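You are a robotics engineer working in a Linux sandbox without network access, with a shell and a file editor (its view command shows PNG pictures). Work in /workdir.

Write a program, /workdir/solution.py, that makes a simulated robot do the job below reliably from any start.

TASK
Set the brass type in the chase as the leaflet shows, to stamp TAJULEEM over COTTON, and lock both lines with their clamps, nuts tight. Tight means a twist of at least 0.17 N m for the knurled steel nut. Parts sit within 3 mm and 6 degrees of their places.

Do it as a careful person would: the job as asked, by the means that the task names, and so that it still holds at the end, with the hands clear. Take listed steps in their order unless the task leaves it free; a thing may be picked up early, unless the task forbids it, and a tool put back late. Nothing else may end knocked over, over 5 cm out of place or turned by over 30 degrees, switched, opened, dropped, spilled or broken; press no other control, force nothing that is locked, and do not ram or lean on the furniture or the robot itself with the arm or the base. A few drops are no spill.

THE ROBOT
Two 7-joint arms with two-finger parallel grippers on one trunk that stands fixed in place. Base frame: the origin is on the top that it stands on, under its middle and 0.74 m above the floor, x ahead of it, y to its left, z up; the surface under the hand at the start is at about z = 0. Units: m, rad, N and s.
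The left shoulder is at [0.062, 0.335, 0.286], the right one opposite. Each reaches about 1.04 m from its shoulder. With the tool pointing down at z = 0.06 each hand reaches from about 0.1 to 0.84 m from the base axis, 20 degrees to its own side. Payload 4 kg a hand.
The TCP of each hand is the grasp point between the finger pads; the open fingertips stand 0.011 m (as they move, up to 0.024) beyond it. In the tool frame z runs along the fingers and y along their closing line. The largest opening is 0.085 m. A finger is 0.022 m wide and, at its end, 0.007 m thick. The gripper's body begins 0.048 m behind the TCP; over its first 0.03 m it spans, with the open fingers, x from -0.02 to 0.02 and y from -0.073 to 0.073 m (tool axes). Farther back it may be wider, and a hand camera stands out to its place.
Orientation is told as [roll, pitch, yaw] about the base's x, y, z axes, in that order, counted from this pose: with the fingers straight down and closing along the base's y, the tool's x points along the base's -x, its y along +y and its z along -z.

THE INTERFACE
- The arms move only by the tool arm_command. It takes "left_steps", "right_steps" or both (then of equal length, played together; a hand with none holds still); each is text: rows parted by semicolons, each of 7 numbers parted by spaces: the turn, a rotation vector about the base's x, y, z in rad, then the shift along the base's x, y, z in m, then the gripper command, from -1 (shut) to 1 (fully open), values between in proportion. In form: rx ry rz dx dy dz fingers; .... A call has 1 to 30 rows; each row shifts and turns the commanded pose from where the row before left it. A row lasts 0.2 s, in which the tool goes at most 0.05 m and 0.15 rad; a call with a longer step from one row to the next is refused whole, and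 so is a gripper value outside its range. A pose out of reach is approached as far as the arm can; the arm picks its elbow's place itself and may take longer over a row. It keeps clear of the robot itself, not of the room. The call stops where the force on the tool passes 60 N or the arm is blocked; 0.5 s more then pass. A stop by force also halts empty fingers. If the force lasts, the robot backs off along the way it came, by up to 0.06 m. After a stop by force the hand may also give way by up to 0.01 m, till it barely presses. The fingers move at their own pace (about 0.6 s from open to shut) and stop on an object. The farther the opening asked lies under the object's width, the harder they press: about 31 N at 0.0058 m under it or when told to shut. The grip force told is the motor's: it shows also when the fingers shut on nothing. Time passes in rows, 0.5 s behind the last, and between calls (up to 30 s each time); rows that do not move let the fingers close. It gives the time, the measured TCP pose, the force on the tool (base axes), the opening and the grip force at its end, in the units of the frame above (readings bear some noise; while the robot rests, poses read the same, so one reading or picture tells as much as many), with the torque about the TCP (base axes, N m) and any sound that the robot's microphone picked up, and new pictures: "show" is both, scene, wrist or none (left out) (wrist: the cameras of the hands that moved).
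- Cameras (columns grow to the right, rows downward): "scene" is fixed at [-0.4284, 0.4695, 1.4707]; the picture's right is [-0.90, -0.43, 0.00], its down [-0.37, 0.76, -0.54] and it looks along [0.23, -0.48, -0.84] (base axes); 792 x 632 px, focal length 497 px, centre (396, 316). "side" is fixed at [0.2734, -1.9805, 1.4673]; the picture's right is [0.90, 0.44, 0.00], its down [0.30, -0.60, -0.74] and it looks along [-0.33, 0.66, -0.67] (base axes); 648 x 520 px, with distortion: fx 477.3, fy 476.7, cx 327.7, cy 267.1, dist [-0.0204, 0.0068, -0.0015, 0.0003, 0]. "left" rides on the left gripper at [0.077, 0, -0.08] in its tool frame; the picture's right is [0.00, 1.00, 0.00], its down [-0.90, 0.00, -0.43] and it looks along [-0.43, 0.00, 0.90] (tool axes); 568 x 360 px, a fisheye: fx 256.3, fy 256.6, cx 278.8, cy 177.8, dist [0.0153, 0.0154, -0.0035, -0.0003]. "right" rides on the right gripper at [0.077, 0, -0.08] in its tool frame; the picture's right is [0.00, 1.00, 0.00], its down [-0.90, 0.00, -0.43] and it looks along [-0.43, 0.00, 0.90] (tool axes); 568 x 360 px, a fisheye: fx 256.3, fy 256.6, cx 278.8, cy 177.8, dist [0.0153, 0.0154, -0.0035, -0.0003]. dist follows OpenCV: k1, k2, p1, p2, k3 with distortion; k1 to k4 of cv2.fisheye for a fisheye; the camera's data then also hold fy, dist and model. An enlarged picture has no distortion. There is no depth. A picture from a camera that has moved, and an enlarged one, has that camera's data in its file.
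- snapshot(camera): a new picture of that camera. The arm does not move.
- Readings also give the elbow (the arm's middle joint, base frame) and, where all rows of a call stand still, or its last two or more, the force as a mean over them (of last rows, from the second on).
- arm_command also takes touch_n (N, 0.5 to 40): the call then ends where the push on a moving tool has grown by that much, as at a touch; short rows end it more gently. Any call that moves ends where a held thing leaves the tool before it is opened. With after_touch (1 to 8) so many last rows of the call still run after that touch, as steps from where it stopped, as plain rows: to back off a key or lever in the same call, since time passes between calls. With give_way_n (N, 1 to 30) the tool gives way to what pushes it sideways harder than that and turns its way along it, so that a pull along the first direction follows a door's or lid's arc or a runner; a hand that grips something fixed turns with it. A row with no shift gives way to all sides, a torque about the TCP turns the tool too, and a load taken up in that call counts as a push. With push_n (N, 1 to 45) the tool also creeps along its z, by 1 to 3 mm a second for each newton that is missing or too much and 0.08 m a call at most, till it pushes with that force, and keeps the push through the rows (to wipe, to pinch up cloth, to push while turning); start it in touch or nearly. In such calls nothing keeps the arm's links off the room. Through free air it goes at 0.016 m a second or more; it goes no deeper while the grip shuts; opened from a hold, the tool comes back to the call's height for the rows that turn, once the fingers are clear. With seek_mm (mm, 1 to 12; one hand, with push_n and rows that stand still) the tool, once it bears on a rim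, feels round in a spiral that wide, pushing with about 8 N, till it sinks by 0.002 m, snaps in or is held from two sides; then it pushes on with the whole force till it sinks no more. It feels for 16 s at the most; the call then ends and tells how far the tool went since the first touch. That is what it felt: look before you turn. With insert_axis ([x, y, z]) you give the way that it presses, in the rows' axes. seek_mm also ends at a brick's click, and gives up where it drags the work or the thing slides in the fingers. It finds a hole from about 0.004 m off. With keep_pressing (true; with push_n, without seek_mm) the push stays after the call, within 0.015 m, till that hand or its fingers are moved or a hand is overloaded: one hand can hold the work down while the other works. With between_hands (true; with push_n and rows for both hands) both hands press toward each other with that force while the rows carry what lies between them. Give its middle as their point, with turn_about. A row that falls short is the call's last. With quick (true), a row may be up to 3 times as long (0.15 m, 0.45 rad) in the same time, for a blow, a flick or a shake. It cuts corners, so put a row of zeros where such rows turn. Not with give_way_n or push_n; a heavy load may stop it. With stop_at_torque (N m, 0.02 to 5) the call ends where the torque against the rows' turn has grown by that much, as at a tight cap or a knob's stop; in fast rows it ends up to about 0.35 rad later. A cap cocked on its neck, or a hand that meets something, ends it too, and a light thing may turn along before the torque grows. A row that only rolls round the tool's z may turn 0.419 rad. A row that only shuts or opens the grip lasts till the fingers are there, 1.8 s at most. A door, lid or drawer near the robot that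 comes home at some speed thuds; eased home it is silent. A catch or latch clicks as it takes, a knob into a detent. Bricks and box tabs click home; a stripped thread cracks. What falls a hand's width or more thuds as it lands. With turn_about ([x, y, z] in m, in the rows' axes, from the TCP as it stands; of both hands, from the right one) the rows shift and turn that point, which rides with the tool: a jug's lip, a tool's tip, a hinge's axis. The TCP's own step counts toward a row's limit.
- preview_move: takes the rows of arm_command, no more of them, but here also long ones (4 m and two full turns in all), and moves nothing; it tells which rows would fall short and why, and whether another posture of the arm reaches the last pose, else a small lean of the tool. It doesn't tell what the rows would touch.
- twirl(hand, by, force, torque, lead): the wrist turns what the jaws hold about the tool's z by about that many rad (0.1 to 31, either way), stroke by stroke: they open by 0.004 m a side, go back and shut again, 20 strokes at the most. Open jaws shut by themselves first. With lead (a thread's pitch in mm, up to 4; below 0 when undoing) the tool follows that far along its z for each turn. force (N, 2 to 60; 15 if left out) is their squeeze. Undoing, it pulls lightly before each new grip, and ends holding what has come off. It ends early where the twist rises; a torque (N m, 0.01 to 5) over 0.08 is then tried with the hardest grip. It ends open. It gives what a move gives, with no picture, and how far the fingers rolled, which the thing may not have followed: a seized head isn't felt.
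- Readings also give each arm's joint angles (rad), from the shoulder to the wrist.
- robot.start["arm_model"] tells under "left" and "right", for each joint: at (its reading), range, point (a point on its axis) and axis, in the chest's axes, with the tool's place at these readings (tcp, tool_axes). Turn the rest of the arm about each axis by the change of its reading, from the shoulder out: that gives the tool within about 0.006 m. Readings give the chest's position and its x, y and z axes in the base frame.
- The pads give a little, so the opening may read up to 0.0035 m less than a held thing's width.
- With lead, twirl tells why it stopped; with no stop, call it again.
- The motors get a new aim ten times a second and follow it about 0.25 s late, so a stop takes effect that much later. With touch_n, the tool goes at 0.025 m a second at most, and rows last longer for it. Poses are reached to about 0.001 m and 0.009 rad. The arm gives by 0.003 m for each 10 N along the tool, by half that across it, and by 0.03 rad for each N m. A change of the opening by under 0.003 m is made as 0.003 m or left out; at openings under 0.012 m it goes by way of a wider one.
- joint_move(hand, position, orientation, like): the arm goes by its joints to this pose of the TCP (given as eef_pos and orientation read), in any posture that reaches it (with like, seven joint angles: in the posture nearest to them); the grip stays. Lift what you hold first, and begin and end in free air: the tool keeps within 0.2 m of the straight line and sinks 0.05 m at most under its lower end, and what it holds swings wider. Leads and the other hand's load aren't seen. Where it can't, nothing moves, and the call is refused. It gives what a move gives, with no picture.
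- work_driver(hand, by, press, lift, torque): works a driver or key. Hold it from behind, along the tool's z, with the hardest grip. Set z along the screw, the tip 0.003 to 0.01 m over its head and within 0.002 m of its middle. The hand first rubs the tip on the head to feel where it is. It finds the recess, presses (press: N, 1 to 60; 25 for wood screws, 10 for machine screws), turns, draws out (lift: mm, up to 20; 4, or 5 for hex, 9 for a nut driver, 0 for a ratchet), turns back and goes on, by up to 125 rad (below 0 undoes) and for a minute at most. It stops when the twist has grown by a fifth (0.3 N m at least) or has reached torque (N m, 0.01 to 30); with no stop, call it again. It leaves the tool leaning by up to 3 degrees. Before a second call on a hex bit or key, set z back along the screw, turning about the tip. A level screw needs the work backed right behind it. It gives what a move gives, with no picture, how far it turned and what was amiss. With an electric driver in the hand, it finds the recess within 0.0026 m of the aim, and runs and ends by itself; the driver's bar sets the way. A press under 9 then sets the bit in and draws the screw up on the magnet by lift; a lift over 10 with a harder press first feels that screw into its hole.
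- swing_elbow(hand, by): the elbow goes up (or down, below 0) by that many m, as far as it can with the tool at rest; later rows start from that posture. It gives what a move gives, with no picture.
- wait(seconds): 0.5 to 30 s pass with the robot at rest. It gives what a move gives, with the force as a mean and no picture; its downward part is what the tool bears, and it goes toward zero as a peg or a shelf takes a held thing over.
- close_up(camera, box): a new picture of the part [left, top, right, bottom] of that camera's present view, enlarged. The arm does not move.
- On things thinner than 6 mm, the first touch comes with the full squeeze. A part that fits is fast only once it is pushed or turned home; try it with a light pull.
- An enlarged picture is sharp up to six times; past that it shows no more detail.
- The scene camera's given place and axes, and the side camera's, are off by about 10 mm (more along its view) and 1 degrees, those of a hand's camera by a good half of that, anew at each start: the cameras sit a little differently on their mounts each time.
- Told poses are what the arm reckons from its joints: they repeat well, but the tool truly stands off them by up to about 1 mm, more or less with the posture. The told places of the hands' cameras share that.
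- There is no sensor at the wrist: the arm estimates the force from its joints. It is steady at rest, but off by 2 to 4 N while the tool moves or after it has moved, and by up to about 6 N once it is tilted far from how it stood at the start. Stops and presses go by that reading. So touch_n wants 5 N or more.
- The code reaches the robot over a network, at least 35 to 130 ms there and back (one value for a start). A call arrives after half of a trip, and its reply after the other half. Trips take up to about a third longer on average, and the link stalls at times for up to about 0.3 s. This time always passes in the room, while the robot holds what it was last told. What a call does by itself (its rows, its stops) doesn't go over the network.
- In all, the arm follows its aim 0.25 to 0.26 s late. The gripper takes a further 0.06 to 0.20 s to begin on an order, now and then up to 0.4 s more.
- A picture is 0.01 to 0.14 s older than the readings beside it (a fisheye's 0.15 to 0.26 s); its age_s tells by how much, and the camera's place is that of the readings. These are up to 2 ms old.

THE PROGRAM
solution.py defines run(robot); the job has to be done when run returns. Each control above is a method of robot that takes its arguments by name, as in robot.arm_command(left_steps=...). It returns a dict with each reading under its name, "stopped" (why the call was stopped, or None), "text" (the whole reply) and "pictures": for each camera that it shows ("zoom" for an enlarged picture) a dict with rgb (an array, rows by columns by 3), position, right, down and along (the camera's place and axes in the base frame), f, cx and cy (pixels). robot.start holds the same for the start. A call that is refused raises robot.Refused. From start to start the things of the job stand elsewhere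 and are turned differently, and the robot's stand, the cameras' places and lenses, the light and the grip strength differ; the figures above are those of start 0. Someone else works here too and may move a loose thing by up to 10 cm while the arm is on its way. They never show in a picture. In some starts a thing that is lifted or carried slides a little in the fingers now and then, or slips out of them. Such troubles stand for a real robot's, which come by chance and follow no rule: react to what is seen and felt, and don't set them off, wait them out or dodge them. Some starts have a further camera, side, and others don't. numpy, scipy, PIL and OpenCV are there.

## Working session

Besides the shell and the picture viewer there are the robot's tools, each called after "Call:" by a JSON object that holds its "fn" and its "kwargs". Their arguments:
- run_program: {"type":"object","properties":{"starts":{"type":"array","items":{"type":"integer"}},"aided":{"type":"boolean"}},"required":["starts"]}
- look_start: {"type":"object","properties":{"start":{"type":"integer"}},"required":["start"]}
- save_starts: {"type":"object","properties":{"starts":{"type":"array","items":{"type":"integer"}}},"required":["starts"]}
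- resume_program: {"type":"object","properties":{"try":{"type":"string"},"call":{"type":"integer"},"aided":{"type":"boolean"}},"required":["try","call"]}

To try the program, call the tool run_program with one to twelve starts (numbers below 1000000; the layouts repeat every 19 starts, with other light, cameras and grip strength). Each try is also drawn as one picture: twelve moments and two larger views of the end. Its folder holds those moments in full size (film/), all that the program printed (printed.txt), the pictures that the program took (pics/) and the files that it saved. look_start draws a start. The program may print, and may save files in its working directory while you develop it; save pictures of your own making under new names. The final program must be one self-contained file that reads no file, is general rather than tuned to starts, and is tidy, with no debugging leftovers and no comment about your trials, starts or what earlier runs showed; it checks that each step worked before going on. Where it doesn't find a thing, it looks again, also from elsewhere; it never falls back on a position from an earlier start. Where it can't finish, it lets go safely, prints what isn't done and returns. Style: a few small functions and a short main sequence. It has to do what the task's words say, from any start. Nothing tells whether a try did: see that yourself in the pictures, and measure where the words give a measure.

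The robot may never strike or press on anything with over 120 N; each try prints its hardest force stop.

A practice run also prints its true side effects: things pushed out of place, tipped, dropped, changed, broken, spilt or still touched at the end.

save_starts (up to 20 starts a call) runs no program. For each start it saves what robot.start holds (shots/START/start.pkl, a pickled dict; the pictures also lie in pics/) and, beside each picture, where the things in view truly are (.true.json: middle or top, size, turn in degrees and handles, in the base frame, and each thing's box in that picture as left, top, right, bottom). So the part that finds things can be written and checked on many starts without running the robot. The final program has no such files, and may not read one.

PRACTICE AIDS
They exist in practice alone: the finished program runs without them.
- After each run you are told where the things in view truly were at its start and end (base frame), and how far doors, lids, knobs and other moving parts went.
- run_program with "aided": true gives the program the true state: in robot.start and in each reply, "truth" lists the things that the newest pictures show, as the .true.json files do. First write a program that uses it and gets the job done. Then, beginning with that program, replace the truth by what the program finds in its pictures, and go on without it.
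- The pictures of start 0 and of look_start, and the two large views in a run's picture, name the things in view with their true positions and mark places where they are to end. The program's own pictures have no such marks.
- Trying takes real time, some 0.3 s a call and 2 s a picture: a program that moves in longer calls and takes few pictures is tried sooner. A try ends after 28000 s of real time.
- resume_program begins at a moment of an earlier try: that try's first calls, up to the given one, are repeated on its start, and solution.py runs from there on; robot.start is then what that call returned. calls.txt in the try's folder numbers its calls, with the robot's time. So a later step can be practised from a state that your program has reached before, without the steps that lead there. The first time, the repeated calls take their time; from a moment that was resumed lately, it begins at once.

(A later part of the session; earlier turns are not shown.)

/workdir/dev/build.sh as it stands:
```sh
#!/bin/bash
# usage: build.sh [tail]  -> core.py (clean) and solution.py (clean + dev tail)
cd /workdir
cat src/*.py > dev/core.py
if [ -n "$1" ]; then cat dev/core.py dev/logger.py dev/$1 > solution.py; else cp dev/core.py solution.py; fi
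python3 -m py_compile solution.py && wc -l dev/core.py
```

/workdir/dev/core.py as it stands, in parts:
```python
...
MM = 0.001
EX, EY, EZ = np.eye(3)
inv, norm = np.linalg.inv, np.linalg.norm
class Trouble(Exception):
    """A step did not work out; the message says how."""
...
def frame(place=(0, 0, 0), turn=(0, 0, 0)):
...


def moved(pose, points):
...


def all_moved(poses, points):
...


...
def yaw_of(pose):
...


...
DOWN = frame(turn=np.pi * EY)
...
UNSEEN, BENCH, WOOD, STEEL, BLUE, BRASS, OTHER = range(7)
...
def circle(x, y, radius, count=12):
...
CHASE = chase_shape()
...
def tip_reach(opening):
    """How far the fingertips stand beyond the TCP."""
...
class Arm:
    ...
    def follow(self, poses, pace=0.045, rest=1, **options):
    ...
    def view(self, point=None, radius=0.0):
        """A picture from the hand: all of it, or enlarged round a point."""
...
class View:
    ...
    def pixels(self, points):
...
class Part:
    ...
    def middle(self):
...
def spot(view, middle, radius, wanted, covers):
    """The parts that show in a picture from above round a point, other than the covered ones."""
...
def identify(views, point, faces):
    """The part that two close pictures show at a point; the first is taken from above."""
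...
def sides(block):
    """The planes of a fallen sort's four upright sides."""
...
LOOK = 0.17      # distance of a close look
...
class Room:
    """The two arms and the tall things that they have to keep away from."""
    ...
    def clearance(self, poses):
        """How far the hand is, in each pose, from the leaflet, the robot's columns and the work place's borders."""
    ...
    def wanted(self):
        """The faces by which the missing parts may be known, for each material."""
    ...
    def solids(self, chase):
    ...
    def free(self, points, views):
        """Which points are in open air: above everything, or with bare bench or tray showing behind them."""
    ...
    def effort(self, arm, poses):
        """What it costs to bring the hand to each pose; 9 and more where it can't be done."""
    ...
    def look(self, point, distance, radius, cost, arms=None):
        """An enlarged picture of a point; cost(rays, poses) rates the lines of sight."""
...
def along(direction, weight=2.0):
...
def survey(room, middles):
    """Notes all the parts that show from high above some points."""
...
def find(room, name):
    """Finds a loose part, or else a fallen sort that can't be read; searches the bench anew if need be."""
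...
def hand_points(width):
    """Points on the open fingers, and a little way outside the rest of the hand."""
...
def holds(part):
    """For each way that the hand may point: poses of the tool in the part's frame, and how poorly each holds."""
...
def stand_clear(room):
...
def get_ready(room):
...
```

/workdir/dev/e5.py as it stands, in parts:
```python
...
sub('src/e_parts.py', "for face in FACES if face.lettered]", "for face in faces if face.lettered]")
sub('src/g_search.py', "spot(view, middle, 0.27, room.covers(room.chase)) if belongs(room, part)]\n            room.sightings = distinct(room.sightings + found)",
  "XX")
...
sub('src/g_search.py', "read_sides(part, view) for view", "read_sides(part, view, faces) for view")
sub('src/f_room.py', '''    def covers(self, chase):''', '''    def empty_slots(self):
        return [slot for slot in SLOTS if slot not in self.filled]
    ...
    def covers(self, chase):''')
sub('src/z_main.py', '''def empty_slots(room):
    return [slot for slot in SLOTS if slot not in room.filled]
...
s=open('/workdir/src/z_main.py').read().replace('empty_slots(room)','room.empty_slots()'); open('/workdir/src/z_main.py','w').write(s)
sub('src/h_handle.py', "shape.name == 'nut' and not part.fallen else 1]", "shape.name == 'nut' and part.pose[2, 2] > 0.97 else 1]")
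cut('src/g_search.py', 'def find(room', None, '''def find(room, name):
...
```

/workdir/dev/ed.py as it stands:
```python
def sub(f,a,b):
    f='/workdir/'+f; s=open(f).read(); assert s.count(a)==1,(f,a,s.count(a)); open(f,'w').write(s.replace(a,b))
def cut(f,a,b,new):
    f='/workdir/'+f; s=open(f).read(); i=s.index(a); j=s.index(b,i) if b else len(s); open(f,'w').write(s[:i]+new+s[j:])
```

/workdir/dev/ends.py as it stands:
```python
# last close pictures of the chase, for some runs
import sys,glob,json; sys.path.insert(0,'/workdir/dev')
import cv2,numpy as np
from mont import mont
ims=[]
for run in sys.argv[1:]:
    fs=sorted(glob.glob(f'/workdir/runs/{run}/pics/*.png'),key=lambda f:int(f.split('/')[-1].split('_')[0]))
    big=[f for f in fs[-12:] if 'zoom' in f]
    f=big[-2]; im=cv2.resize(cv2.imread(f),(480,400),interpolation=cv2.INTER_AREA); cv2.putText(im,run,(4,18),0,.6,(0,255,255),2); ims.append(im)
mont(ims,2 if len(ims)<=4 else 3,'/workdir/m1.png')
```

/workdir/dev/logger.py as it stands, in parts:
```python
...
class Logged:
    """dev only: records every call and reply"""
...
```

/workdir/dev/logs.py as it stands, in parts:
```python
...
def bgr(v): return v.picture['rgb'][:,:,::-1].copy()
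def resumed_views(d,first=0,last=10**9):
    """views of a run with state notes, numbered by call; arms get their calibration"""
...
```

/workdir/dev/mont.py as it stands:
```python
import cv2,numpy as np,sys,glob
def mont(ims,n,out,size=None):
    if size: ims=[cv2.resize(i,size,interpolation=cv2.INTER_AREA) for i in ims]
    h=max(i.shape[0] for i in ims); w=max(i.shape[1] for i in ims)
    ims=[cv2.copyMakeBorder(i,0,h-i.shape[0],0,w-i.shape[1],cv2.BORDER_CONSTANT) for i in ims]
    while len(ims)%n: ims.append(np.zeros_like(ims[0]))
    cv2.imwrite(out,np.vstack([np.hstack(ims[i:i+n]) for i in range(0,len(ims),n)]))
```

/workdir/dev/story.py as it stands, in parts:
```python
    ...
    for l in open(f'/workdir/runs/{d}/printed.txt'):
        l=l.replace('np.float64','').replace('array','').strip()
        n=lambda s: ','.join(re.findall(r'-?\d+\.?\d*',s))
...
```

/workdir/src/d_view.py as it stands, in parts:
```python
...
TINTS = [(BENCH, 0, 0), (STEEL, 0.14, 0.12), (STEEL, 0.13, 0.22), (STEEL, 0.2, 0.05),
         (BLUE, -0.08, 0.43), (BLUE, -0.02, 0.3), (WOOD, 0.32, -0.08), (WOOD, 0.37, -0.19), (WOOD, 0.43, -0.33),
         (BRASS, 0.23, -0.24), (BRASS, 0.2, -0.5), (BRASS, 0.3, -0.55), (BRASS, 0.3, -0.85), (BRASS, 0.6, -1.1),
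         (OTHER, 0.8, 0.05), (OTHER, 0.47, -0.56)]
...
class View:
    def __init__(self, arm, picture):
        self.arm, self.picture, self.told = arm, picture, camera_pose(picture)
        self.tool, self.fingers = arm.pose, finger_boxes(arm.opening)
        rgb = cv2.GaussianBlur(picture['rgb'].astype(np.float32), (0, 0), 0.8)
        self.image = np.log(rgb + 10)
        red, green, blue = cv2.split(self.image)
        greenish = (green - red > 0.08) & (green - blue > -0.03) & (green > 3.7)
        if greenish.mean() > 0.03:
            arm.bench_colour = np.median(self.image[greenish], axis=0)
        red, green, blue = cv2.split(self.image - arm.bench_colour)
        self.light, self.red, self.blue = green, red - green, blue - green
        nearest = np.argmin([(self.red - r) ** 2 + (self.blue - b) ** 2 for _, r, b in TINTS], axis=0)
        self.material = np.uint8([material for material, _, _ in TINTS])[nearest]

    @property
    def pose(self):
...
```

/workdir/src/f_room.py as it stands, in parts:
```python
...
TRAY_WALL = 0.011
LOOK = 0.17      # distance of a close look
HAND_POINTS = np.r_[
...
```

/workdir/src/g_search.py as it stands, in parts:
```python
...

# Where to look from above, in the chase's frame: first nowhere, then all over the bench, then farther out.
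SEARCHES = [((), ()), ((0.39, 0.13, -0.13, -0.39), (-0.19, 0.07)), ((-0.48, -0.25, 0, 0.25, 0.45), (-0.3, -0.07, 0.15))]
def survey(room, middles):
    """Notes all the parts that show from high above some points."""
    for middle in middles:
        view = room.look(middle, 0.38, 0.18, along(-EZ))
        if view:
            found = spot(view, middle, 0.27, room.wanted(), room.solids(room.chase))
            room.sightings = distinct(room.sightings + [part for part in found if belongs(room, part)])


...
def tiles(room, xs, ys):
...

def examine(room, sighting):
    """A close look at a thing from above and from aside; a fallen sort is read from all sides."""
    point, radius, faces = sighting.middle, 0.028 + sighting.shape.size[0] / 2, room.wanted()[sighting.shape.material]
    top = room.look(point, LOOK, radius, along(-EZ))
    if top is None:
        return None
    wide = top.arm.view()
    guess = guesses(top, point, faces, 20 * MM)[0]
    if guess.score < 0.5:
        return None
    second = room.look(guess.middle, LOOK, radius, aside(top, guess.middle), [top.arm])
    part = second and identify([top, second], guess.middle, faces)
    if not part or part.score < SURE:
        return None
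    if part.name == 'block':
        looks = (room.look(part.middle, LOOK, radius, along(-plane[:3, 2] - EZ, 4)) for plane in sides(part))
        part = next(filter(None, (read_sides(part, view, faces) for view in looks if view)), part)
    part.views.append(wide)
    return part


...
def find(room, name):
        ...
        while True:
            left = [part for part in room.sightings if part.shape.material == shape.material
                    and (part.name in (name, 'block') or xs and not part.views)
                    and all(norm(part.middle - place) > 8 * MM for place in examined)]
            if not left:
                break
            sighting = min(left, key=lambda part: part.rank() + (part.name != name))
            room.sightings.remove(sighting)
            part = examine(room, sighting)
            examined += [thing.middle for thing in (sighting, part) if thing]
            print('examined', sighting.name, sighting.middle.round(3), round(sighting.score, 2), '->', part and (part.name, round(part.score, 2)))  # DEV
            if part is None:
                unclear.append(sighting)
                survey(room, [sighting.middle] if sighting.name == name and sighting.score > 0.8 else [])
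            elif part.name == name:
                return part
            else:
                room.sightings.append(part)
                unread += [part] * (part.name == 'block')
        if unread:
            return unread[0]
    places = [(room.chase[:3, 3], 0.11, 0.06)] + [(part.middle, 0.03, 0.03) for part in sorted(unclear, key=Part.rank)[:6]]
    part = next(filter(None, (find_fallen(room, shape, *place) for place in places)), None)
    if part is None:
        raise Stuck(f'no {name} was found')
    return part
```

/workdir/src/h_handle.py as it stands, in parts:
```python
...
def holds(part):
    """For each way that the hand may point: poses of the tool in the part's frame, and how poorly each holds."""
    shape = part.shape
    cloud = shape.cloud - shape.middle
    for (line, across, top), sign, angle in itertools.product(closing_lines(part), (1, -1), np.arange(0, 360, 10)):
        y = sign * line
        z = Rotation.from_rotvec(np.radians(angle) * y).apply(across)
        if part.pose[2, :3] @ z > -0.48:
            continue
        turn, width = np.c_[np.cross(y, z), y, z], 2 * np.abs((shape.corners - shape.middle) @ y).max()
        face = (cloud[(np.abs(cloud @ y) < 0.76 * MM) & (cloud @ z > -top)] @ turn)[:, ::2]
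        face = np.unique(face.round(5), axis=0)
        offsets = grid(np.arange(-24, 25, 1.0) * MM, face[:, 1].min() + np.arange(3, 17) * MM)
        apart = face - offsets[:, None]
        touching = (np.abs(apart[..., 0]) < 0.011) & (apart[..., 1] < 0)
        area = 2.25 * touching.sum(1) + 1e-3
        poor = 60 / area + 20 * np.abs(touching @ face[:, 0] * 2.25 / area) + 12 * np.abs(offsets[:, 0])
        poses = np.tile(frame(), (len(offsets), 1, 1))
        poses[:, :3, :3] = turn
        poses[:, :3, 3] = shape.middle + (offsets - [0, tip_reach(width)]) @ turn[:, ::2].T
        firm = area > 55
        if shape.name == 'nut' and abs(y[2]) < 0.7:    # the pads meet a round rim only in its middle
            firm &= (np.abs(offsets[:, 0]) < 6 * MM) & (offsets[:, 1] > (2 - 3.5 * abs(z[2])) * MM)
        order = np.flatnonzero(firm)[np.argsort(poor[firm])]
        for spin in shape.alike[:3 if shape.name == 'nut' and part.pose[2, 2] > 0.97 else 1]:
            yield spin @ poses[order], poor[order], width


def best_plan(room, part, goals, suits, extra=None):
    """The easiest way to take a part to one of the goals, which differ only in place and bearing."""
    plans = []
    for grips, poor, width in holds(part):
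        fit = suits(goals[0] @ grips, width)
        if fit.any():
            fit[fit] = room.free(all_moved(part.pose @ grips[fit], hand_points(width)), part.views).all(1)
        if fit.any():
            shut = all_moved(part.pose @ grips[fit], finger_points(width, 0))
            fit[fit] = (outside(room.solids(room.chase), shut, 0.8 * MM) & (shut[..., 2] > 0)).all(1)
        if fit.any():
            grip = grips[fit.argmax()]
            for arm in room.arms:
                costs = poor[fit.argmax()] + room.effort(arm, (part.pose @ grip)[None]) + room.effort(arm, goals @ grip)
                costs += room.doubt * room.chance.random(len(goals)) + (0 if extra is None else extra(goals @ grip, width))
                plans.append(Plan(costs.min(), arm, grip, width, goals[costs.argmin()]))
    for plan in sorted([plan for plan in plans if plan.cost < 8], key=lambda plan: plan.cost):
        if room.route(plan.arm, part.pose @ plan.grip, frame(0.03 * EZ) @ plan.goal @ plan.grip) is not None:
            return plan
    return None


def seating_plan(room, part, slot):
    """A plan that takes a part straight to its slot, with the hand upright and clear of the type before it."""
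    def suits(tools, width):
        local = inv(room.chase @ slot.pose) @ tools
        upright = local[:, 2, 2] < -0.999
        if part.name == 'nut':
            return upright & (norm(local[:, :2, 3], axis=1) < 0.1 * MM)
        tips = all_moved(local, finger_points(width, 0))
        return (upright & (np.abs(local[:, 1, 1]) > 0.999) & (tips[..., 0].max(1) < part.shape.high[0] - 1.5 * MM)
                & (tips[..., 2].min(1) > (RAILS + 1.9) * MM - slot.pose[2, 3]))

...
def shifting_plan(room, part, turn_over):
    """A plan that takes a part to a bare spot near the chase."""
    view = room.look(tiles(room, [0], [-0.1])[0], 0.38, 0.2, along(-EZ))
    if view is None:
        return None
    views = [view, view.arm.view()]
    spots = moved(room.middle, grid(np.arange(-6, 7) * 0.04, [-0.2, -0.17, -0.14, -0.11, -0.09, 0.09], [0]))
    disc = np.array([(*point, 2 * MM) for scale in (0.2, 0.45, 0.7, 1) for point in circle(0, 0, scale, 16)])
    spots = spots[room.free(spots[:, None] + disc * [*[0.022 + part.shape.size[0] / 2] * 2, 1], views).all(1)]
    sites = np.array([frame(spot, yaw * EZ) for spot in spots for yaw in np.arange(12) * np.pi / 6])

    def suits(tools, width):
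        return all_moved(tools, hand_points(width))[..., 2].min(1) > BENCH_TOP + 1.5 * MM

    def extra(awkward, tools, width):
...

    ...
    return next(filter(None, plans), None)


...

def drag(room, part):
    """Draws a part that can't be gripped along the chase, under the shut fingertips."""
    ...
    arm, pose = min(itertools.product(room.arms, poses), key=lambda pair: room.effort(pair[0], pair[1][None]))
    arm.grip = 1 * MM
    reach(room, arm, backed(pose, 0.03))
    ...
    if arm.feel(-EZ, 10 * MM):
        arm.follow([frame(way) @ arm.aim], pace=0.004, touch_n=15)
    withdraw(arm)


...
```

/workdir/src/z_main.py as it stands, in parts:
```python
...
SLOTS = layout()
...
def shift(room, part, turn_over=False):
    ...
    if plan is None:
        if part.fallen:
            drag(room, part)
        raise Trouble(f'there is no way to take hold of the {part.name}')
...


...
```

View /workdir/m1.png

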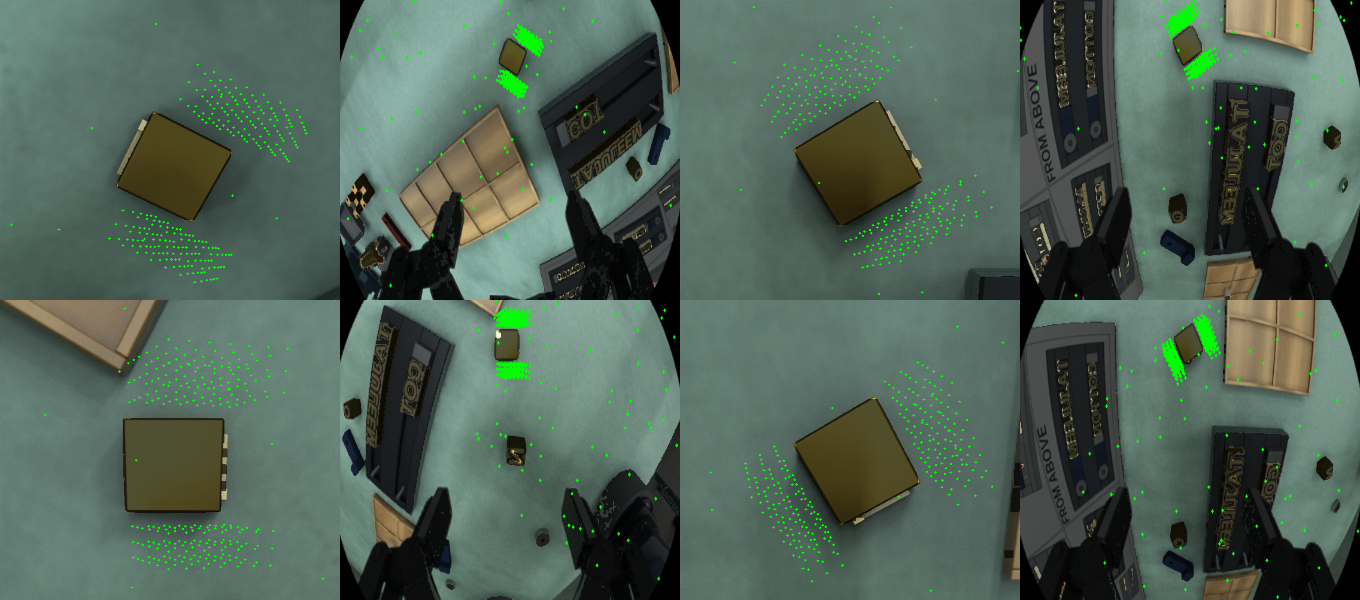

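```bash
cd /workdir; awk '/^== 11 /,/^== 12 /' runs/034_start21/printed.txt | grep -v '^sits' | cut -c1-170 | sed 's/np.float64//g'; awk '/^== 6 /,/^== 7 /' runs/034_start19/printed.txt | grep -v '^sits' | cut -c1-170 | sed 's/np.float64//g'; cd dev; python3 - <<'E'
from ed import *
sub('src/d_view.py','''        self.material = np.uint8([material for material, _, _ in TINTS])[nearest]
''','''        self.material = np.uint8([material for material, _, _ in TINTS])[nearest]
        self.material[(rgb[..., 1] > 235) & (rgb[..., 2] < rgb[..., 1] - 12) & (self.blue < 0.09)] = BRASS    # glare
''')
sub('src/h_handle.py','''        for spin in shape.alike[:3 if shape.name == 'nut' and part.pose[2, 2] > 0.97 else 1]:
            yield spin @ poses[order], poor[order], width
''','''        for spin in np.radians(np.arange(0, 90 if shape.name == 'nut' and part.pose[2, 2] > 0.97 else 1, 10)):
            yield frame(turn=spin * EZ) @ poses[order], poor[order], width
''')
sub('src/h_handle.py','''    views = [view, view.arm.view()]
''','''    views = [view, view.arm.view()]
    part.views += views
''')
cut('src/h_handle.py','def drag(','    arm.grip = 1 * MM','''def way_out(room, part):
    """Where to draw a part that can't be gripped: along the chase, or on the bench away from what is next to it."""
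    x, y, _ = moved(inv(room.chase), part.middle)
    if abs(x) < CHASE.high[0] and abs(y) < CHASE.high[1]:
        return room.chase[:3, 0] * (-1 if x > -0.045 else 1)
    place, ring = part.middle * [1, 1, 0], np.c_[circle(0, 0, 0.022, 24), np.zeros(24)]
    way = room.free(place + ring + 3 * MM * EZ, part.views) @ ring + 0.05 * (room.chase[:3, 3] * [1, 1, 0] - place)
    return way / norm(way)


def drag(room, part):
    """Draws a part a little way along under the shut fingertips."""
    way, top = way_out(room, part), moved(part.pose, part.shape.corners)[:, 2].max()
    poses = [frame([*part.middle[:2], top + tip_reach(0)], (np.arctan2(way[1], way[0]) + turn) * EZ) @ DOWN
             for turn in (-np.pi / 2, np.pi / 2)]
    cost, arm, pose = min(((room.effort(arm, pose[None])[0], arm, pose) for arm in room.arms for pose in poses),
                          key=lambda choice: choice[0])
    if cost > 8:
        raise Trouble(f'the {part.name} is out of reach')
''')
sub('src/h_handle.py','arm.follow([frame(way) @ arm.aim], pace=0.004','arm.follow([frame(15 * MM * way) @ arm.aim], pace=0.004')
sub('src/z_main.py','        if part.fallen:\n            drag(room, part)','        if part.fallen or room.doubt:\n            drag(room, part)')
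sub('src/g_search.py','''def examine(room, sighting):
    """A close look at a thing from above and from aside; a fallen sort is read from all sides."""''','''def examine(room, sighting, slant):
    """A close look at a thing from about above and from aside; a fallen sort is read from all sides."""''')
sub('src/g_search.py','''    top = room.look(point, LOOK, radius, along(-EZ))
''','''    top = room.look(point, LOOK, radius, along([*slant * room.chance.uniform(-1, 1, 2), -1]))
''')
sub('src/g_search.py','part = examine(room, sighting)','part = examine(room, sighting, slant=0.3 if xs else 0)')
sub('src/g_search.py',"unread += [part] * (part.name == 'block')","unread += [part] * bool(part.name == 'block' and moved(inv(room.chase), part.middle)[0] < NEIGHBOUR)")
sub('src/g_search.py','''# Where to look from above''','''NEIGHBOUR = 0.39    # beyond this, along the chase, brass that bears no letter belongs to other work
# Where to look from above''')
E
./build.sh try1.py; cd ..; cat > /tmp/a.py <<'E'
import sys,time; sys.path.insert(0,'/workdir/dev')
from logs import *
room,V=resumed_views('runs/034_start27',1041,1056); room.filled=SLOTS[:19]
for a in room.arms: a.parked=True
part=identify([V[1045],V[1048]],np.array([0.404,-0.416,0.009]),room.wanted()[STEEL]); part.views.append(V[1046])
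room.look=lambda *a,**k: V[1050]; V[1050].arm.view=lambda *a: V[1051]
t=time.time(); print(seating_plan(room,part,SLOTS[19]),time.time()-t); plan=shifting_plan(room,part,False); print(time.time()-t)
print(plan and (plan.cost,plan.grip.round(4)), way_out(room,part))
room,V=resumed_views('runs/034_start23',615,660); room.filled=SLOTS[:12]
p=identify([V[620],V[623]],np.array([0.242,-0.054,0.008]),room.wanted()[BRASS]); print(p and (p.name,p.score))
print([(p.name,round(p.score,2),p.middle.round(3)) for p in spot(V[625],np.array([0.242,-0.054,0]),0.27,room.wanted(),room.solids(room.chase))])
E
python3 /tmp/a.py
```

```text
== 11 T call 409 cpu 78
examined T [ 0.342 -0.147  0.015] 0.93 -> ('T', (0.79))
take left 0.99 seen 0.65 [-0.5 -0.2 -0.6]
gripped 22.1 20.8 [-0.0001 -0.0002  0.    ]
aim 0.51 [-0.6  0.6 -1.7] [ 0.   0.1 -0.1] chase 0.58 [-0.2  0.8 -0.4] [-0.04  0.08 -0.01]
  floor [-5.5 -0.6  8.9] [-1.3  0.9  5.8]
Trying again: the T did not go in
located T ((0.37), array([-60.5, -46.9,  23.8]), array([ 0.11, -0.98, -0.18]))
  close 0.26 [-60.8 -47.3  24.5] [0.01 0.99 0.16]
examined T [ 0.341 -0.144  0.022] 1.0 -> None
examined T [ 0.372 -0.146  0.015] 0.94 -> ('T', (0.92))
take right 0.94 seen 0.88 [-0.7 -0.9 -0. ]
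gripped 20.7 20.8 [ 0.0006  0.0001 -0.0002]
aim 0.8 [ 0.4  0.2 -0.1] [ 0.1 -0.1 -0.1] chase 0.64 [-0.   0.3 -0.2] [ 0.01 -0.02  0.01]
  floor [-5.2 -0.1  0.7] [ 2.9 -0.9  5. ]
  slid [ 0.1 -0.   2.7] [ 1.5  4.2 -0.8]
== 12 T call 502 cpu 106
== 6 E call 224 cpu 42
examined E [ 0.228 -0.246  0.015] 0.93 -> ('E', (0.89))
take left 0.91 seen 0.91 [-0.3  0.1  0.4]
gripped 20.9 20.8 [-0.0003  0.     -0.0001]
aim 0.83 [-1.5 -0.7  0.3] [ 0.  -0.1 -0. ] chase 0.67 [ 0.6 -0.2  0.4] [ 0.01 -0.04  0.03]
Trying again: the E has slid too far in the fingers
located E ((0.33), array([-20.2, -48.3,  39.4]), array([ 0.17, -0.76, -0.63]))
examined E [ 0.23  -0.245  0.012] 1.0 -> ('E', (0.85))
take left 0.98 seen 0.9 [0.4 0.3 0.3]
gripped 20.9 20.8 [ 0.0001 -0.     -0.0002]
aim 0.83 [-1.  -0.8  0.5] [ 0.   0.1 -0. ] chase 0.68 [ 0.7 -0.1  0.6] [ 0.01 -0.05  0.01]
  floor [-5.2 -0.2  0.7] [-0.7  0.7  7.9]
  slid [-0.9 -0.3  2.1] [1.6 4.6 1.5]
== 7 M call 288 cpu 62
1729 dev/core.py
None 0.15465092658996582
6.6251091957092285
None [0.99355886 0.11331717 0.        ]
('block', np.float64(0.7778651540763386))
[('N', 0.93, array([0.203, 0.024, 0.015])), ('nut', 0.95, array([0.102, 0.103, 0.009])), ('block', 0.93, array([ 0.242, -0.053,  0.014]))]
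```

```bash
cd /workdir; cat > /tmp/a.py <<'E'
import sys,time; sys.path.insert(0,'/workdir/dev')
from logs import *
room,V=resumed_views('runs/034_start27',1041,1056); room.filled=SLOTS[:19]
for a in room.arms: a.parked=True
part=identify([V[1045],V[1048]],np.array([0.404,-0.416,0.009]),room.wanted()[STEEL]); part.views.append(V[1046])
print(part.pose.round(3),part.score)
best=[]
for grips,poor,width in holds(part):
    if not len(grips): continue
    P=all_moved(part.pose@grips,hand_points(width)); fr=room.free(P,part.views); j=fr.sum(1).argmax()
    T=part.pose@grips[j]
    best.append((fr[j].size-fr[j].sum(),round(np.degrees(np.arccos(-T[2,2]))),round(np.degrees(yaw_of(T@DOWN))),[round(room.effort(a,T[None])[0],1) for a in room.arms],room.clearance(T[None]).round(3),P[j],fr[j]))
best.sort(key=lambda b:b[:2])
for b in best[:14]: print(b[:5])
ims=[]
for v in part.views:
    im=bgr(v); im[v.lowness==0]//=3; im[v.lowness==1,2]=255
    for q,ok in zip(v.pixels(best[0][5]),best[0][6]): cv2.circle(im,tuple(np.int32(q)),2 if ok else 4,(0,255,0) if ok else (255,0,0),-1)
    ims.append(cv2.resize(im,(440,400)))
mont(ims,3,'/workdir/m1.png')
E
python3 /tmp/a.py | sed 's/np.float64//g'
```

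```text
[[ 0.809  0.588  0.     0.407]
 [-0.588  0.809 -0.    -0.417]
 [-0.    -0.     1.     0.001]
 [ 0.     0.     0.     1.   ]] 0.8337363608546582
(np.int64(2), 0, -6, [(9.9), (9.9)], array([0.043]))
(np.int64(2), 0, 4, [(9.9), (0.8)], array([0.047]))
(np.int64(2), 0, 174, [(9.9), (0.5)], array([0.043]))
(np.int64(2), 0, -176, [(9.9), (0.5)], array([0.034]))
(np.int64(2), 10, -6, [(10.1), (10.1)], array([0.044]))
(np.int64(2), 10, 4, [(10.1), (10.1)], array([0.049]))
(np.int64(2), 10, 174, [(10.1), (10.1)], array([0.044]))
(np.int64(2), 10, -176, [(10.1), (10.1)], array([0.035]))
(np.int64(2), 20, 4, [(10.2), (10.2)], array([0.05]))
(np.int64(2), 20, -176, [(10.2), (10.2)], array([0.05]))
(np.int64(2), 30, -6, [(10.4), (10.4)], array([0.034]))
(np.int64(2), 30, 4, [(10.4), (10.4)], array([0.037]))
(np.int64(2), 30, 174, [(10.4), (0.9)], array([0.034]))
(np.int64(2), 30, -176, [(10.8), (10.3)], array([0.004]))
```

View /workdir/m1.png

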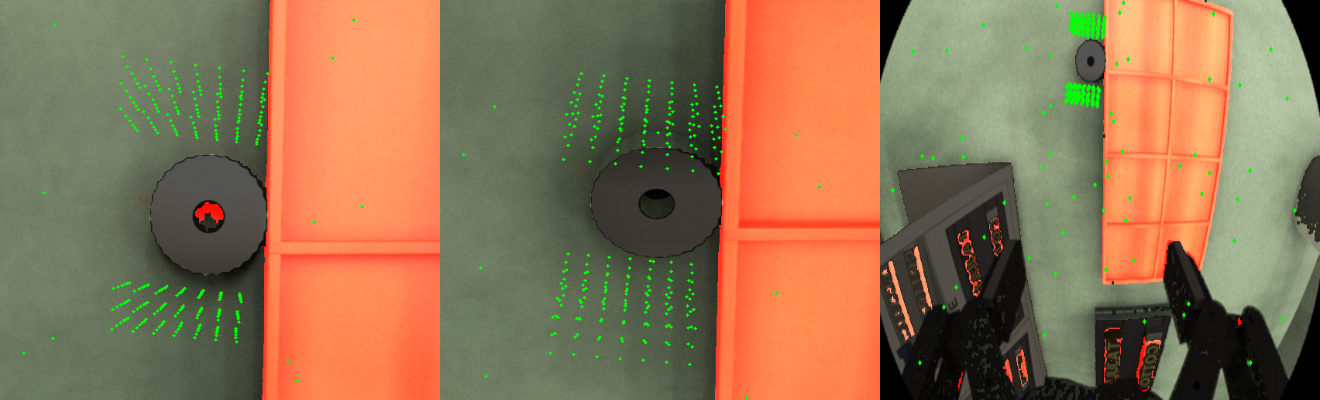

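```bash
cd /workdir/dev; python3 - <<'E'
from ed import *
sub('src/h_handle.py','''    view = room.look(tiles(room, [0], [-0.1])[0], 0.38, 0.2, along(-EZ))
    if view is None:
        return None
    views = [view, view.arm.view()]
    part.views += views
''','''    part.views += filter(None, [room.look(part.middle, HIGH, 0.12, along(-EZ))])
    view = room.look(tiles(room, [0], [-0.1])[0], HIGH, 0.2, along(-EZ))
    if view is None:
        return None
    views = [view, view.arm.view()]
''')
sub('src/g_search.py','room.look(middle, 0.38, 0.18','room.look(middle, HIGH, 0.18')
sub('src/f_room.py','LOOK = 0.17      # distance of a close look','LOOK, HIGH = 0.17, 0.38    # distances of a close look and of an overview')
sub('src/g_search.py','''    wide = top.arm.view()
    guess''','''    wide = [top.arm.view()]
    guess''')
sub('src/g_search.py','''        return None
    if part.name == 'block':
''','''        return None
    wide.append(top.arm.view())
    if part.name == 'block':
''')
sub('src/g_search.py','    part.views.append(wide)\n','    part.views += wide\n')
E
./build.sh try1.py; cd ..; python3 - <<'E'
import re,glob,numpy as np
for f in sorted(glob.glob('runs/03[234]_*/printed.txt')):
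    k=0; arm=None; D={'left':[],'right':[]}
    for l in open(f):
        if l.startswith('== '): k=int(l.split()[1])
        if l.startswith('take'): arm=l.split()[1]
        if l.startswith('aim') and k<16: D[arm].append([float(x) for x in re.search(r'\[(.*?)\]',l).group(1).split()])
    print(f[5:-12],*[(a[0],len(v),np.round(np.array(v)[:,0],1).tolist()) for a,v in D.items() if v])
E
```

```text
1730 dev/core.py
032_start5 ('l', 3, [-0.1, 0.2, -0.5]) ('r', 13, [-0.2, -0.6, 0.0, -1.4, 0.2, 0.3, 0.1, -0.5, -0.0, -0.4, -0.6, 0.8, 0.3])
032_start6 ('l', 10, [0.4, -0.2, 0.8, -0.4, -1.3, -0.2, -0.1, -0.5, -0.5, -0.3]) ('r', 7, [0.1, -0.1, 0.0, 0.0, 0.1, -0.1, -0.1])
032_start7 ('l', 16, [0.6, -0.3, -0.4, -0.2, -1.0, 0.9, -0.0, 0.1, -0.0, 0.8, -0.5, 0.2, 0.4, 0.0, -0.4, -1.1])
032_start8 ('l', 8, [-1.0, 1.1, 0.8, 1.8, -0.3, 0.6, -0.1, -0.5]) ('r', 8, [-0.3, -0.1, 1.0, 0.5, 1.2, -0.8, 0.6, -0.5])
032_start9 ('l', 1, [-0.4]) ('r', 15, [0.6, 0.7, 0.7, 0.6, 0.8, -0.3, 0.3, -1.1, 1.3, -1.0, 1.9, 0.8, -0.9, -0.2, 0.9])
033_start1 ('l', 9, [-0.4, -0.2, -0.8, -1.2, -0.7, -0.2, -0.2, 1.0, -0.1]) ('r', 7, [0.3, -1.0, -0.1, 0.2, -0.2, 0.2, -1.0])
033_start3 ('l', 6, [-0.9, -1.0, -0.3, 0.7, -0.0, 0.0]) ('r', 10, [0.2, -0.0, 0.6, -0.2, 0.4, -0.4, 0.8, -0.2, 0.3, 0.1])
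033_start4 ('l', 11, [-0.8, -0.5, -0.8, 0.3, -1.3, -0.2, 0.5, -0.5, -0.1, -1.8, -0.2]) ('r', 5, [-0.5, -0.2, 0.3, -0.3, -0.3])
033_start7 ('l', 15, [-0.1, 0.2, -0.5, -0.1, -1.0, 0.2, 0.9, -0.7, -0.6, 0.4, 0.0, 0.2, -0.0, -0.2, 0.2]) ('r', 1, [0.2])
034_start19 ('l', 10, [-0.4, -0.5, -0.0, 0.0, -0.4, -1.5, -1.0, -0.4, -0.9, 0.1]) ('r', 7, [0.4, 0.3, -0.6, -0.2, -0.1, -0.1, 0.2])
034_start21 ('l', 11, [0.6, -0.4, -0.0, 0.6, 0.8, -0.6, -1.7, -0.1, -1.9, -1.4, -0.1]) ('r', 7, [-0.1, -0.5, -0.2, -0.2, -0.2, 0.1, 0.4])
034_start23 ('l', 8, [0.0, 0.1, -0.4, -0.4, -0.5, -0.2, -0.3, -0.6]) ('r', 8, [-0.2, 1.0, -0.5, 0.3, -0.1, -0.2, 0.0, -0.3])
034_start24 ('l', 6, [0.3, -0.6, 0.6, 0.1, -0.3, 0.1]) ('r', 10, [0.6, 0.5, 0.8, -1.1, 1.1, -0.6, 0.3, -0.2, -0.1, -0.7])
034_start25 ('l', 10, [-1.0, -0.2, -0.5, -0.3, -0.0, 0.0, -0.6, -0.6, -0.1, 0.3]) ('r', 6, [-0.2, 0.4, -0.7, -0.5, -0.1, -0.5])
034_start27 ('l', 7, [-0.5, -0.4, -0.6, -0.5, 0.4, 0.0, 0.8]) ('r', 9, [-0.0, -0.4, 0.4, -0.4, -0.3, -0.6, 0.1, 0.4, 0.3])
```

```bash
cd /workdir/dev; python3 - <<'E'
from ed import *
sub('src/h_handle.py','part.shape.high[0] - 1.5 * MM)','part.shape.high[0] - 2.2 * MM)')
E
cat > dragtest.py <<'E'


def run(robot):
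    room = Room(Logged(robot)); get_ready(room)
    for name in ['nut', 'clamp', 'spacer', 'J', 'M']:
        part = find(room, name); way = way_out(room, part)
        try: drag(room, part)
        except Trouble as t: print(t)
        room.sightings = []; survey(room, [part.middle])
        room.sightings = [s for s in room.sightings if norm(s.middle - part.middle) < 0.04]
        after = examine(room, room.sightings[0], 0.3)
        print('DRAG', name, way.round(2), after and (after.name, ((after.middle - part.middle) / MM).round(1), after.pose[2, :3].round(2)))
        room.sightings = []
    stand_clear(room); print(' ' * 3000)
E
./build.sh dragtest.py
```

```text
1730 dev/core.py
```

Call:
{"fn": "run_program", "kwargs": {"starts": [2]}}

```text
start 2: the program ran to its end; ended at 558 s after 258 calls; force stops 0; side effects: none; picture: runs/035_start2/film.png
truly, at the start (base frame, m): brass t letter middle [0.207, -0.195, 0.012], turned -105.0 degrees; brass a letter middle [0.234, -0.091, 0.012], turned -72.0 degrees; brass j letter middle [0.266, 0.024, 0.012], turned -152.0 degrees; brass u letter middle [0.442, -0.275, 0.012], turned 156.0 degrees; brass l letter middle [0.173, 0.164, 0.012], turned 35.0 degrees; brass e letter middle [0.454, 0.011, 0.012], turned 76.0 degrees; brass e letter middle [0.196, 0.046, 0.012], turned 165.0 degrees; brass m letter middle [0.254, 0.218, 0.012], turned 4.0 degrees; blue wedge clamp middle [0.13, 0.244, 0.01], turned -16.0 degrees; blank spacer middle [0.44, 0.185, 0.01], turned -45.0 degrees; brass c letter middle [0.402, 0.503, 0.012], turned -153.0 degrees; brass o letter middle [0.316, -0.195, 0.02], turned 49.0 degrees; brass t letter middle [0.365, 0.385, 0.02], turned 34.0 degrees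; brass t letter middle [0.341, -0.145, 0.022], turned 95.0 degrees; brass o letter middle [0.209, 0.004, 0.012], turned 148.0 degrees; brass n letter middle [0.444, -0.044, 0.012], turned 72.0 degrees
truly, at the end (base frame, m): brass t letter middle [0.207, -0.195, 0.012], turned -105.0 degrees; brass a letter middle [0.234, -0.091, 0.012], turned -72.0 degrees; brass j letter middle [0.271, 0.027, 0.012], turned -152.0 degrees; brass u letter middle [0.442, -0.275, 0.012], turned 156.0 degrees; brass l letter middle [0.173, 0.164, 0.012], turned 35.0 degrees; brass e letter middle [0.454, 0.011, 0.012], turned 76.0 degrees; brass e letter middle [0.196, 0.046, 0.012], turned 165.0 degrees; brass m letter middle [0.239, 0.211, 0.012], turned 4.0 degrees; blue wedge clamp middle [0.13, 0.244, 0.01], turned -16.0 degrees; blank spacer middle [0.44, 0.185, 0.01], turned -45.0 degrees; brass c letter middle [0.402, 0.503, 0.012], turned -153.0 degrees; brass o letter middle [0.316, -0.195, 0.02], turned 49.0 degrees; brass t letter middle [0.365, 0.385, 0.02], turned 34.0 degrees; brass t letter middle [0.341, -0.145, 0.022], turned 95.0 degrees; brass o letter middle [0.209, 0.004, 0.012], turned 148.0 degrees; brass n letter middle [0.444, -0.044, 0.012], turned 72.0 degrees
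```

```bash
cd /workdir; grep -v calib runs/035_start2/printed.txt | cut -c1-170 | sed 's/np.float64//g' | head -30
```

```text
examined nut [0.451 0.309 0.009] 0.96 -> ('nut', (0.82))
DRAG nut [-0.39 -0.92  0.  ] ('nut', array([ -5.8, -13.8,  -0. ]), array([ 0., -0.,  1.]))
examined clamp [ 0.173 -0.274  0.014] 0.86 -> ('clamp', (0.83))
DRAG clamp [0.46 0.89 0.  ] ('clamp', array([-0.1,  0.2, -0. ]), array([-0., -0.,  1.]))
examined spacer [0.228 0.174 0.014] 0.95 -> ('spacer', (0.87))
DRAG spacer [ 0.8  -0.59  0.  ] ('spacer', array([10.7, -9.5, -0. ]), array([ 0., -0.,  1.]))
examined J [0.266 0.024 0.015] 0.95 -> ('J', (0.88))
DRAG J [0.84 0.55 0.  ] ('J', array([ 4.7,  2.4, -0. ]), array([ 0., -0.,  1.]))
examined M [0.253 0.217 0.015] 0.94 -> ('M', (0.88))
DRAG M [-0.93 -0.37  0.  ] ('M', array([-14. ,  -7.3,   0. ]), array([0., 0., 1.]))
                                                                                                                                                                          
```

```bash
cd /workdir/dev; python3 - <<'E'
from ed import *
sub('src/h_handle.py','''    way, top = way_out(room, part), moved(part.pose, part.shape.corners)[:, 2].max()
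''','''    way, cloud = way_out(room, part), moved(part.pose, part.shape.cloud)
    top = cloud[norm((cloud - part.middle)[:, :2], axis=1) < 13 * MM, 2].max() + 1 * MM
''')
E
./build.sh try1.py; cd ..; rm -rf runs/00* runs/01* runs/02[0-5]*
```

```text
1731 dev/core.py
```

Call:
{"fn": "run_program", "kwargs": {"starts": [27,20,22,26,28,42]}}

```text
start 27: the simulator could not run this start; take another

start 20: the simulator could not run this start; take another

start 22: the simulator could not run this start; take another

start 26: the simulator could not run this start; take another

start 28: the simulator could not run this start; take another

start 42: the simulator could not run this start; take another
```

```bash
cd /workdir; cat > dev/short.sh <<'E'
#!/bin/bash
cd /workdir; R=$(cd runs; ls -d $1_*)
python3 dev/story.py $R | grep -v -E '^[0-9]+[A-Za-z]+@[0-9]+: [A-Za-z]+ [LR][0-9.]+ $' | cut -c1-700; python3 dev/ends.py $R
E
chmod +x dev/short.sh; dev/short.sh 036
```

```text
## 036_start20 lcal0.471 rcal0.561 
4L@163: L shift R0.8 L R1.1 
12T@428:
## 036_start22 lcal0.579 rcal0.567 
5E@199: E shift L1.1 E L0.9 
6E@252: block>T block>E shift R3.4 E R0.9 
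9C@389: C R1.2
## 036_start26 lcal0.591 rcal0.572 
2J@104: J shift L1.9 J L1.2 
5E@216: E shift L2.0 E L1.3 
6E@271: block>0 block>E shift R3.8 E L1.8 
7M@343: M shift L3.5 M L1.1 
8spacer@398: spacer R2.6
## 036_start27 lcal0.554 rcal0.541 
2J@113: J shift R1.4 J R1.2 
3U@167: U shift R1.7 U R1.1 
6E@278: E shift R1.7 E R1.1 
9C@394: C L0.7
## 036_start28 lcal0.572 rcal0.52 
0T@28: T shift L1.5 T L1.0 
2J@134: J shift L1.9 J L1.2 
6E@277: E shift R2.3 E R0.8 
7M@334: M shift R1.0 M R0.7 
8spacer@387: spacer R1.9
## 036_start42 lcal0.569 rcal0.574 
2J@110: J shift L1.6 J L1.2 
7M@287: M shift R2.1 M R0.8 
8spacer@348: spacer shift L2.4 spacer L1.4 
9C@404:
```

```bash
cd /workdir; free -m; df -h /workdir /tmp | cat; ls -la --time-style=full-iso runs/036_start27 | head -12; for d in runs/036_*; do echo $d $(stat -c %y $d/log.pkl | cut -c12-19) $(tail -c 200 $d/printed.txt | tr '\n' '|'); done; tail -3 runs/036_start27/calls.txt 2>/dev/null | cut -c1-200; ps aux --sort=-rss | head -6 | cut -c1-160; dmesg 2>/dev/null | tail -5
```

```text
               total        used        free      shared  buff/cache   available
Mem:            3984         370        2938          13         926        3613
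Swap:              0           0           0
Filesystem      Size  Used Avail Use% Mounted on
/dev/vda        252G  7.4G   74G  10% /
/dev/vda        252G  7.4G   74G  10% /
total 57328
drwxr-xr-x  4 agent agent     4096 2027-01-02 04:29:12.944812704 +0000 .
drwxr-xr-x 33 agent agent     4096 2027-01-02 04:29:20.888813039 +0000 ..
drwxr-xr-x  2 agent agent    20480 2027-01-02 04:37:19.349428849 +0000 .link
-rw-r--r--  1 agent agent 58557398 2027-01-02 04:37:19.288833217 +0000 log.pkl
drwxr-xr-x  2 agent agent    12288 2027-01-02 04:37:19.269080532 +0000 pics
-rw-r--r--  1 agent agent     4470 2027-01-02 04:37:19.340833219 +0000 printed.txt
-rw-r--r--  1 agent agent    88786 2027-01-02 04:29:11.200353898 +0000 solution.py
runs/036_start20 04:37:19 hase 0.46 [-0.2 0.3 0.3] [ 0.04 -0.06 0.08]| floor [-5.1 -0.2 0.4] [-1. 0.6 6.9]| slid [ 0.2 -0.1 1.6] [-5.4 0. 2.9]|sits T 0.83 [-0.1 -0.1 0.5] [ 0.2 0. -0.2]|== 12 T call 428 cpu 61|
runs/036_start22 04:37:18 3 -> ('C', np.float64(0.87))|take right 1.25 seen 0.86 [-0.2 1.5 0.5]|gripped 20.8 20.8 [ 0.0001 -0.0001 -0. ]|aim 0.8 [-0.4 -1. -1.6] [0.1 2.5 0. ] chase 0.56 [-1.2 -1. 1.5] [0.01 0.01 0.03]|
runs/036_start26 04:37:16 0.2 -0.4 -0.1]|== 8 spacer call 398 cpu 66|examined spacer [0.255 0.347 0.014] 0.94 -> ('spacer', np.float64(0.84))|take right 2.58 seen 0.88 [0.7 0.7 0.2]|gripped 20.8 20.8 [-0.0006 -0.0003 -0.0014]|
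runs/036_start27 04:37:19 0.93 -> ('C', np.float64(0.88))|take left 0.65 seen 0.86 [0.1 0. 0.2]|gripped 20.8 20.8 [-0.0004 -0.0001 0.0001]|aim 0.79 [ 0.1 -0.9 0.3] [0.1 0.4 0.1] chase 0.48 [-0. 0.2 1. ] [0.01 0. 0.04]|
runs/036_start28 04:37:18 r', np.float64(0.85))|take right 1.89 seen 0.86 [ 0.2 -0.5 -0.2]|gripped 20.8 20.8 [-0.0004 0.0001 -0.0006]|aim 0.71 [-0.6 1. -0.6] [-0. 1.1 -0. ] chase 0.44 [-0.5 -0.5 1.3] [ 0.01 -0.05 0.12]|
runs/036_start42 04:37:19 0. ] chase 0.4 [0.4 0.2 1.5] [0.01 0.03 0.07]| floor [-4.5 0. -0.3] [ 1.3 -1.4 4.2]| slid [-0.1 0. 1.3] [ 2.6 1. -0.2]|sits spacer 0.91 [0.3 0.1 0.2] [-0.5 -1.8 0.1]|== 9 C call 404 cpu 66|
USER       PID %CPU %MEM    VSZ   RSS TTY      STAT START   TIME COMMAND
root         1  0.3  0.3  66064 13652 ?        S<Ll Jan01   2:59 /process_api --firecracker-init --addr 0.0.0.0:2024 --max-ws-buffer-size 32768 --block-local-co
agent      450  0.0  0.1   5944  5020 ?        Ss   Jan01   0:00 bash /dev/fd/3
agent     7850  0.0  0.1   7112  4232 ?        R    04:37   0:00 ps aux --sort=-rss
agent     7852  0.0  0.0   7696  3328 ?        S    04:37   0:00 cut -c1-160
```

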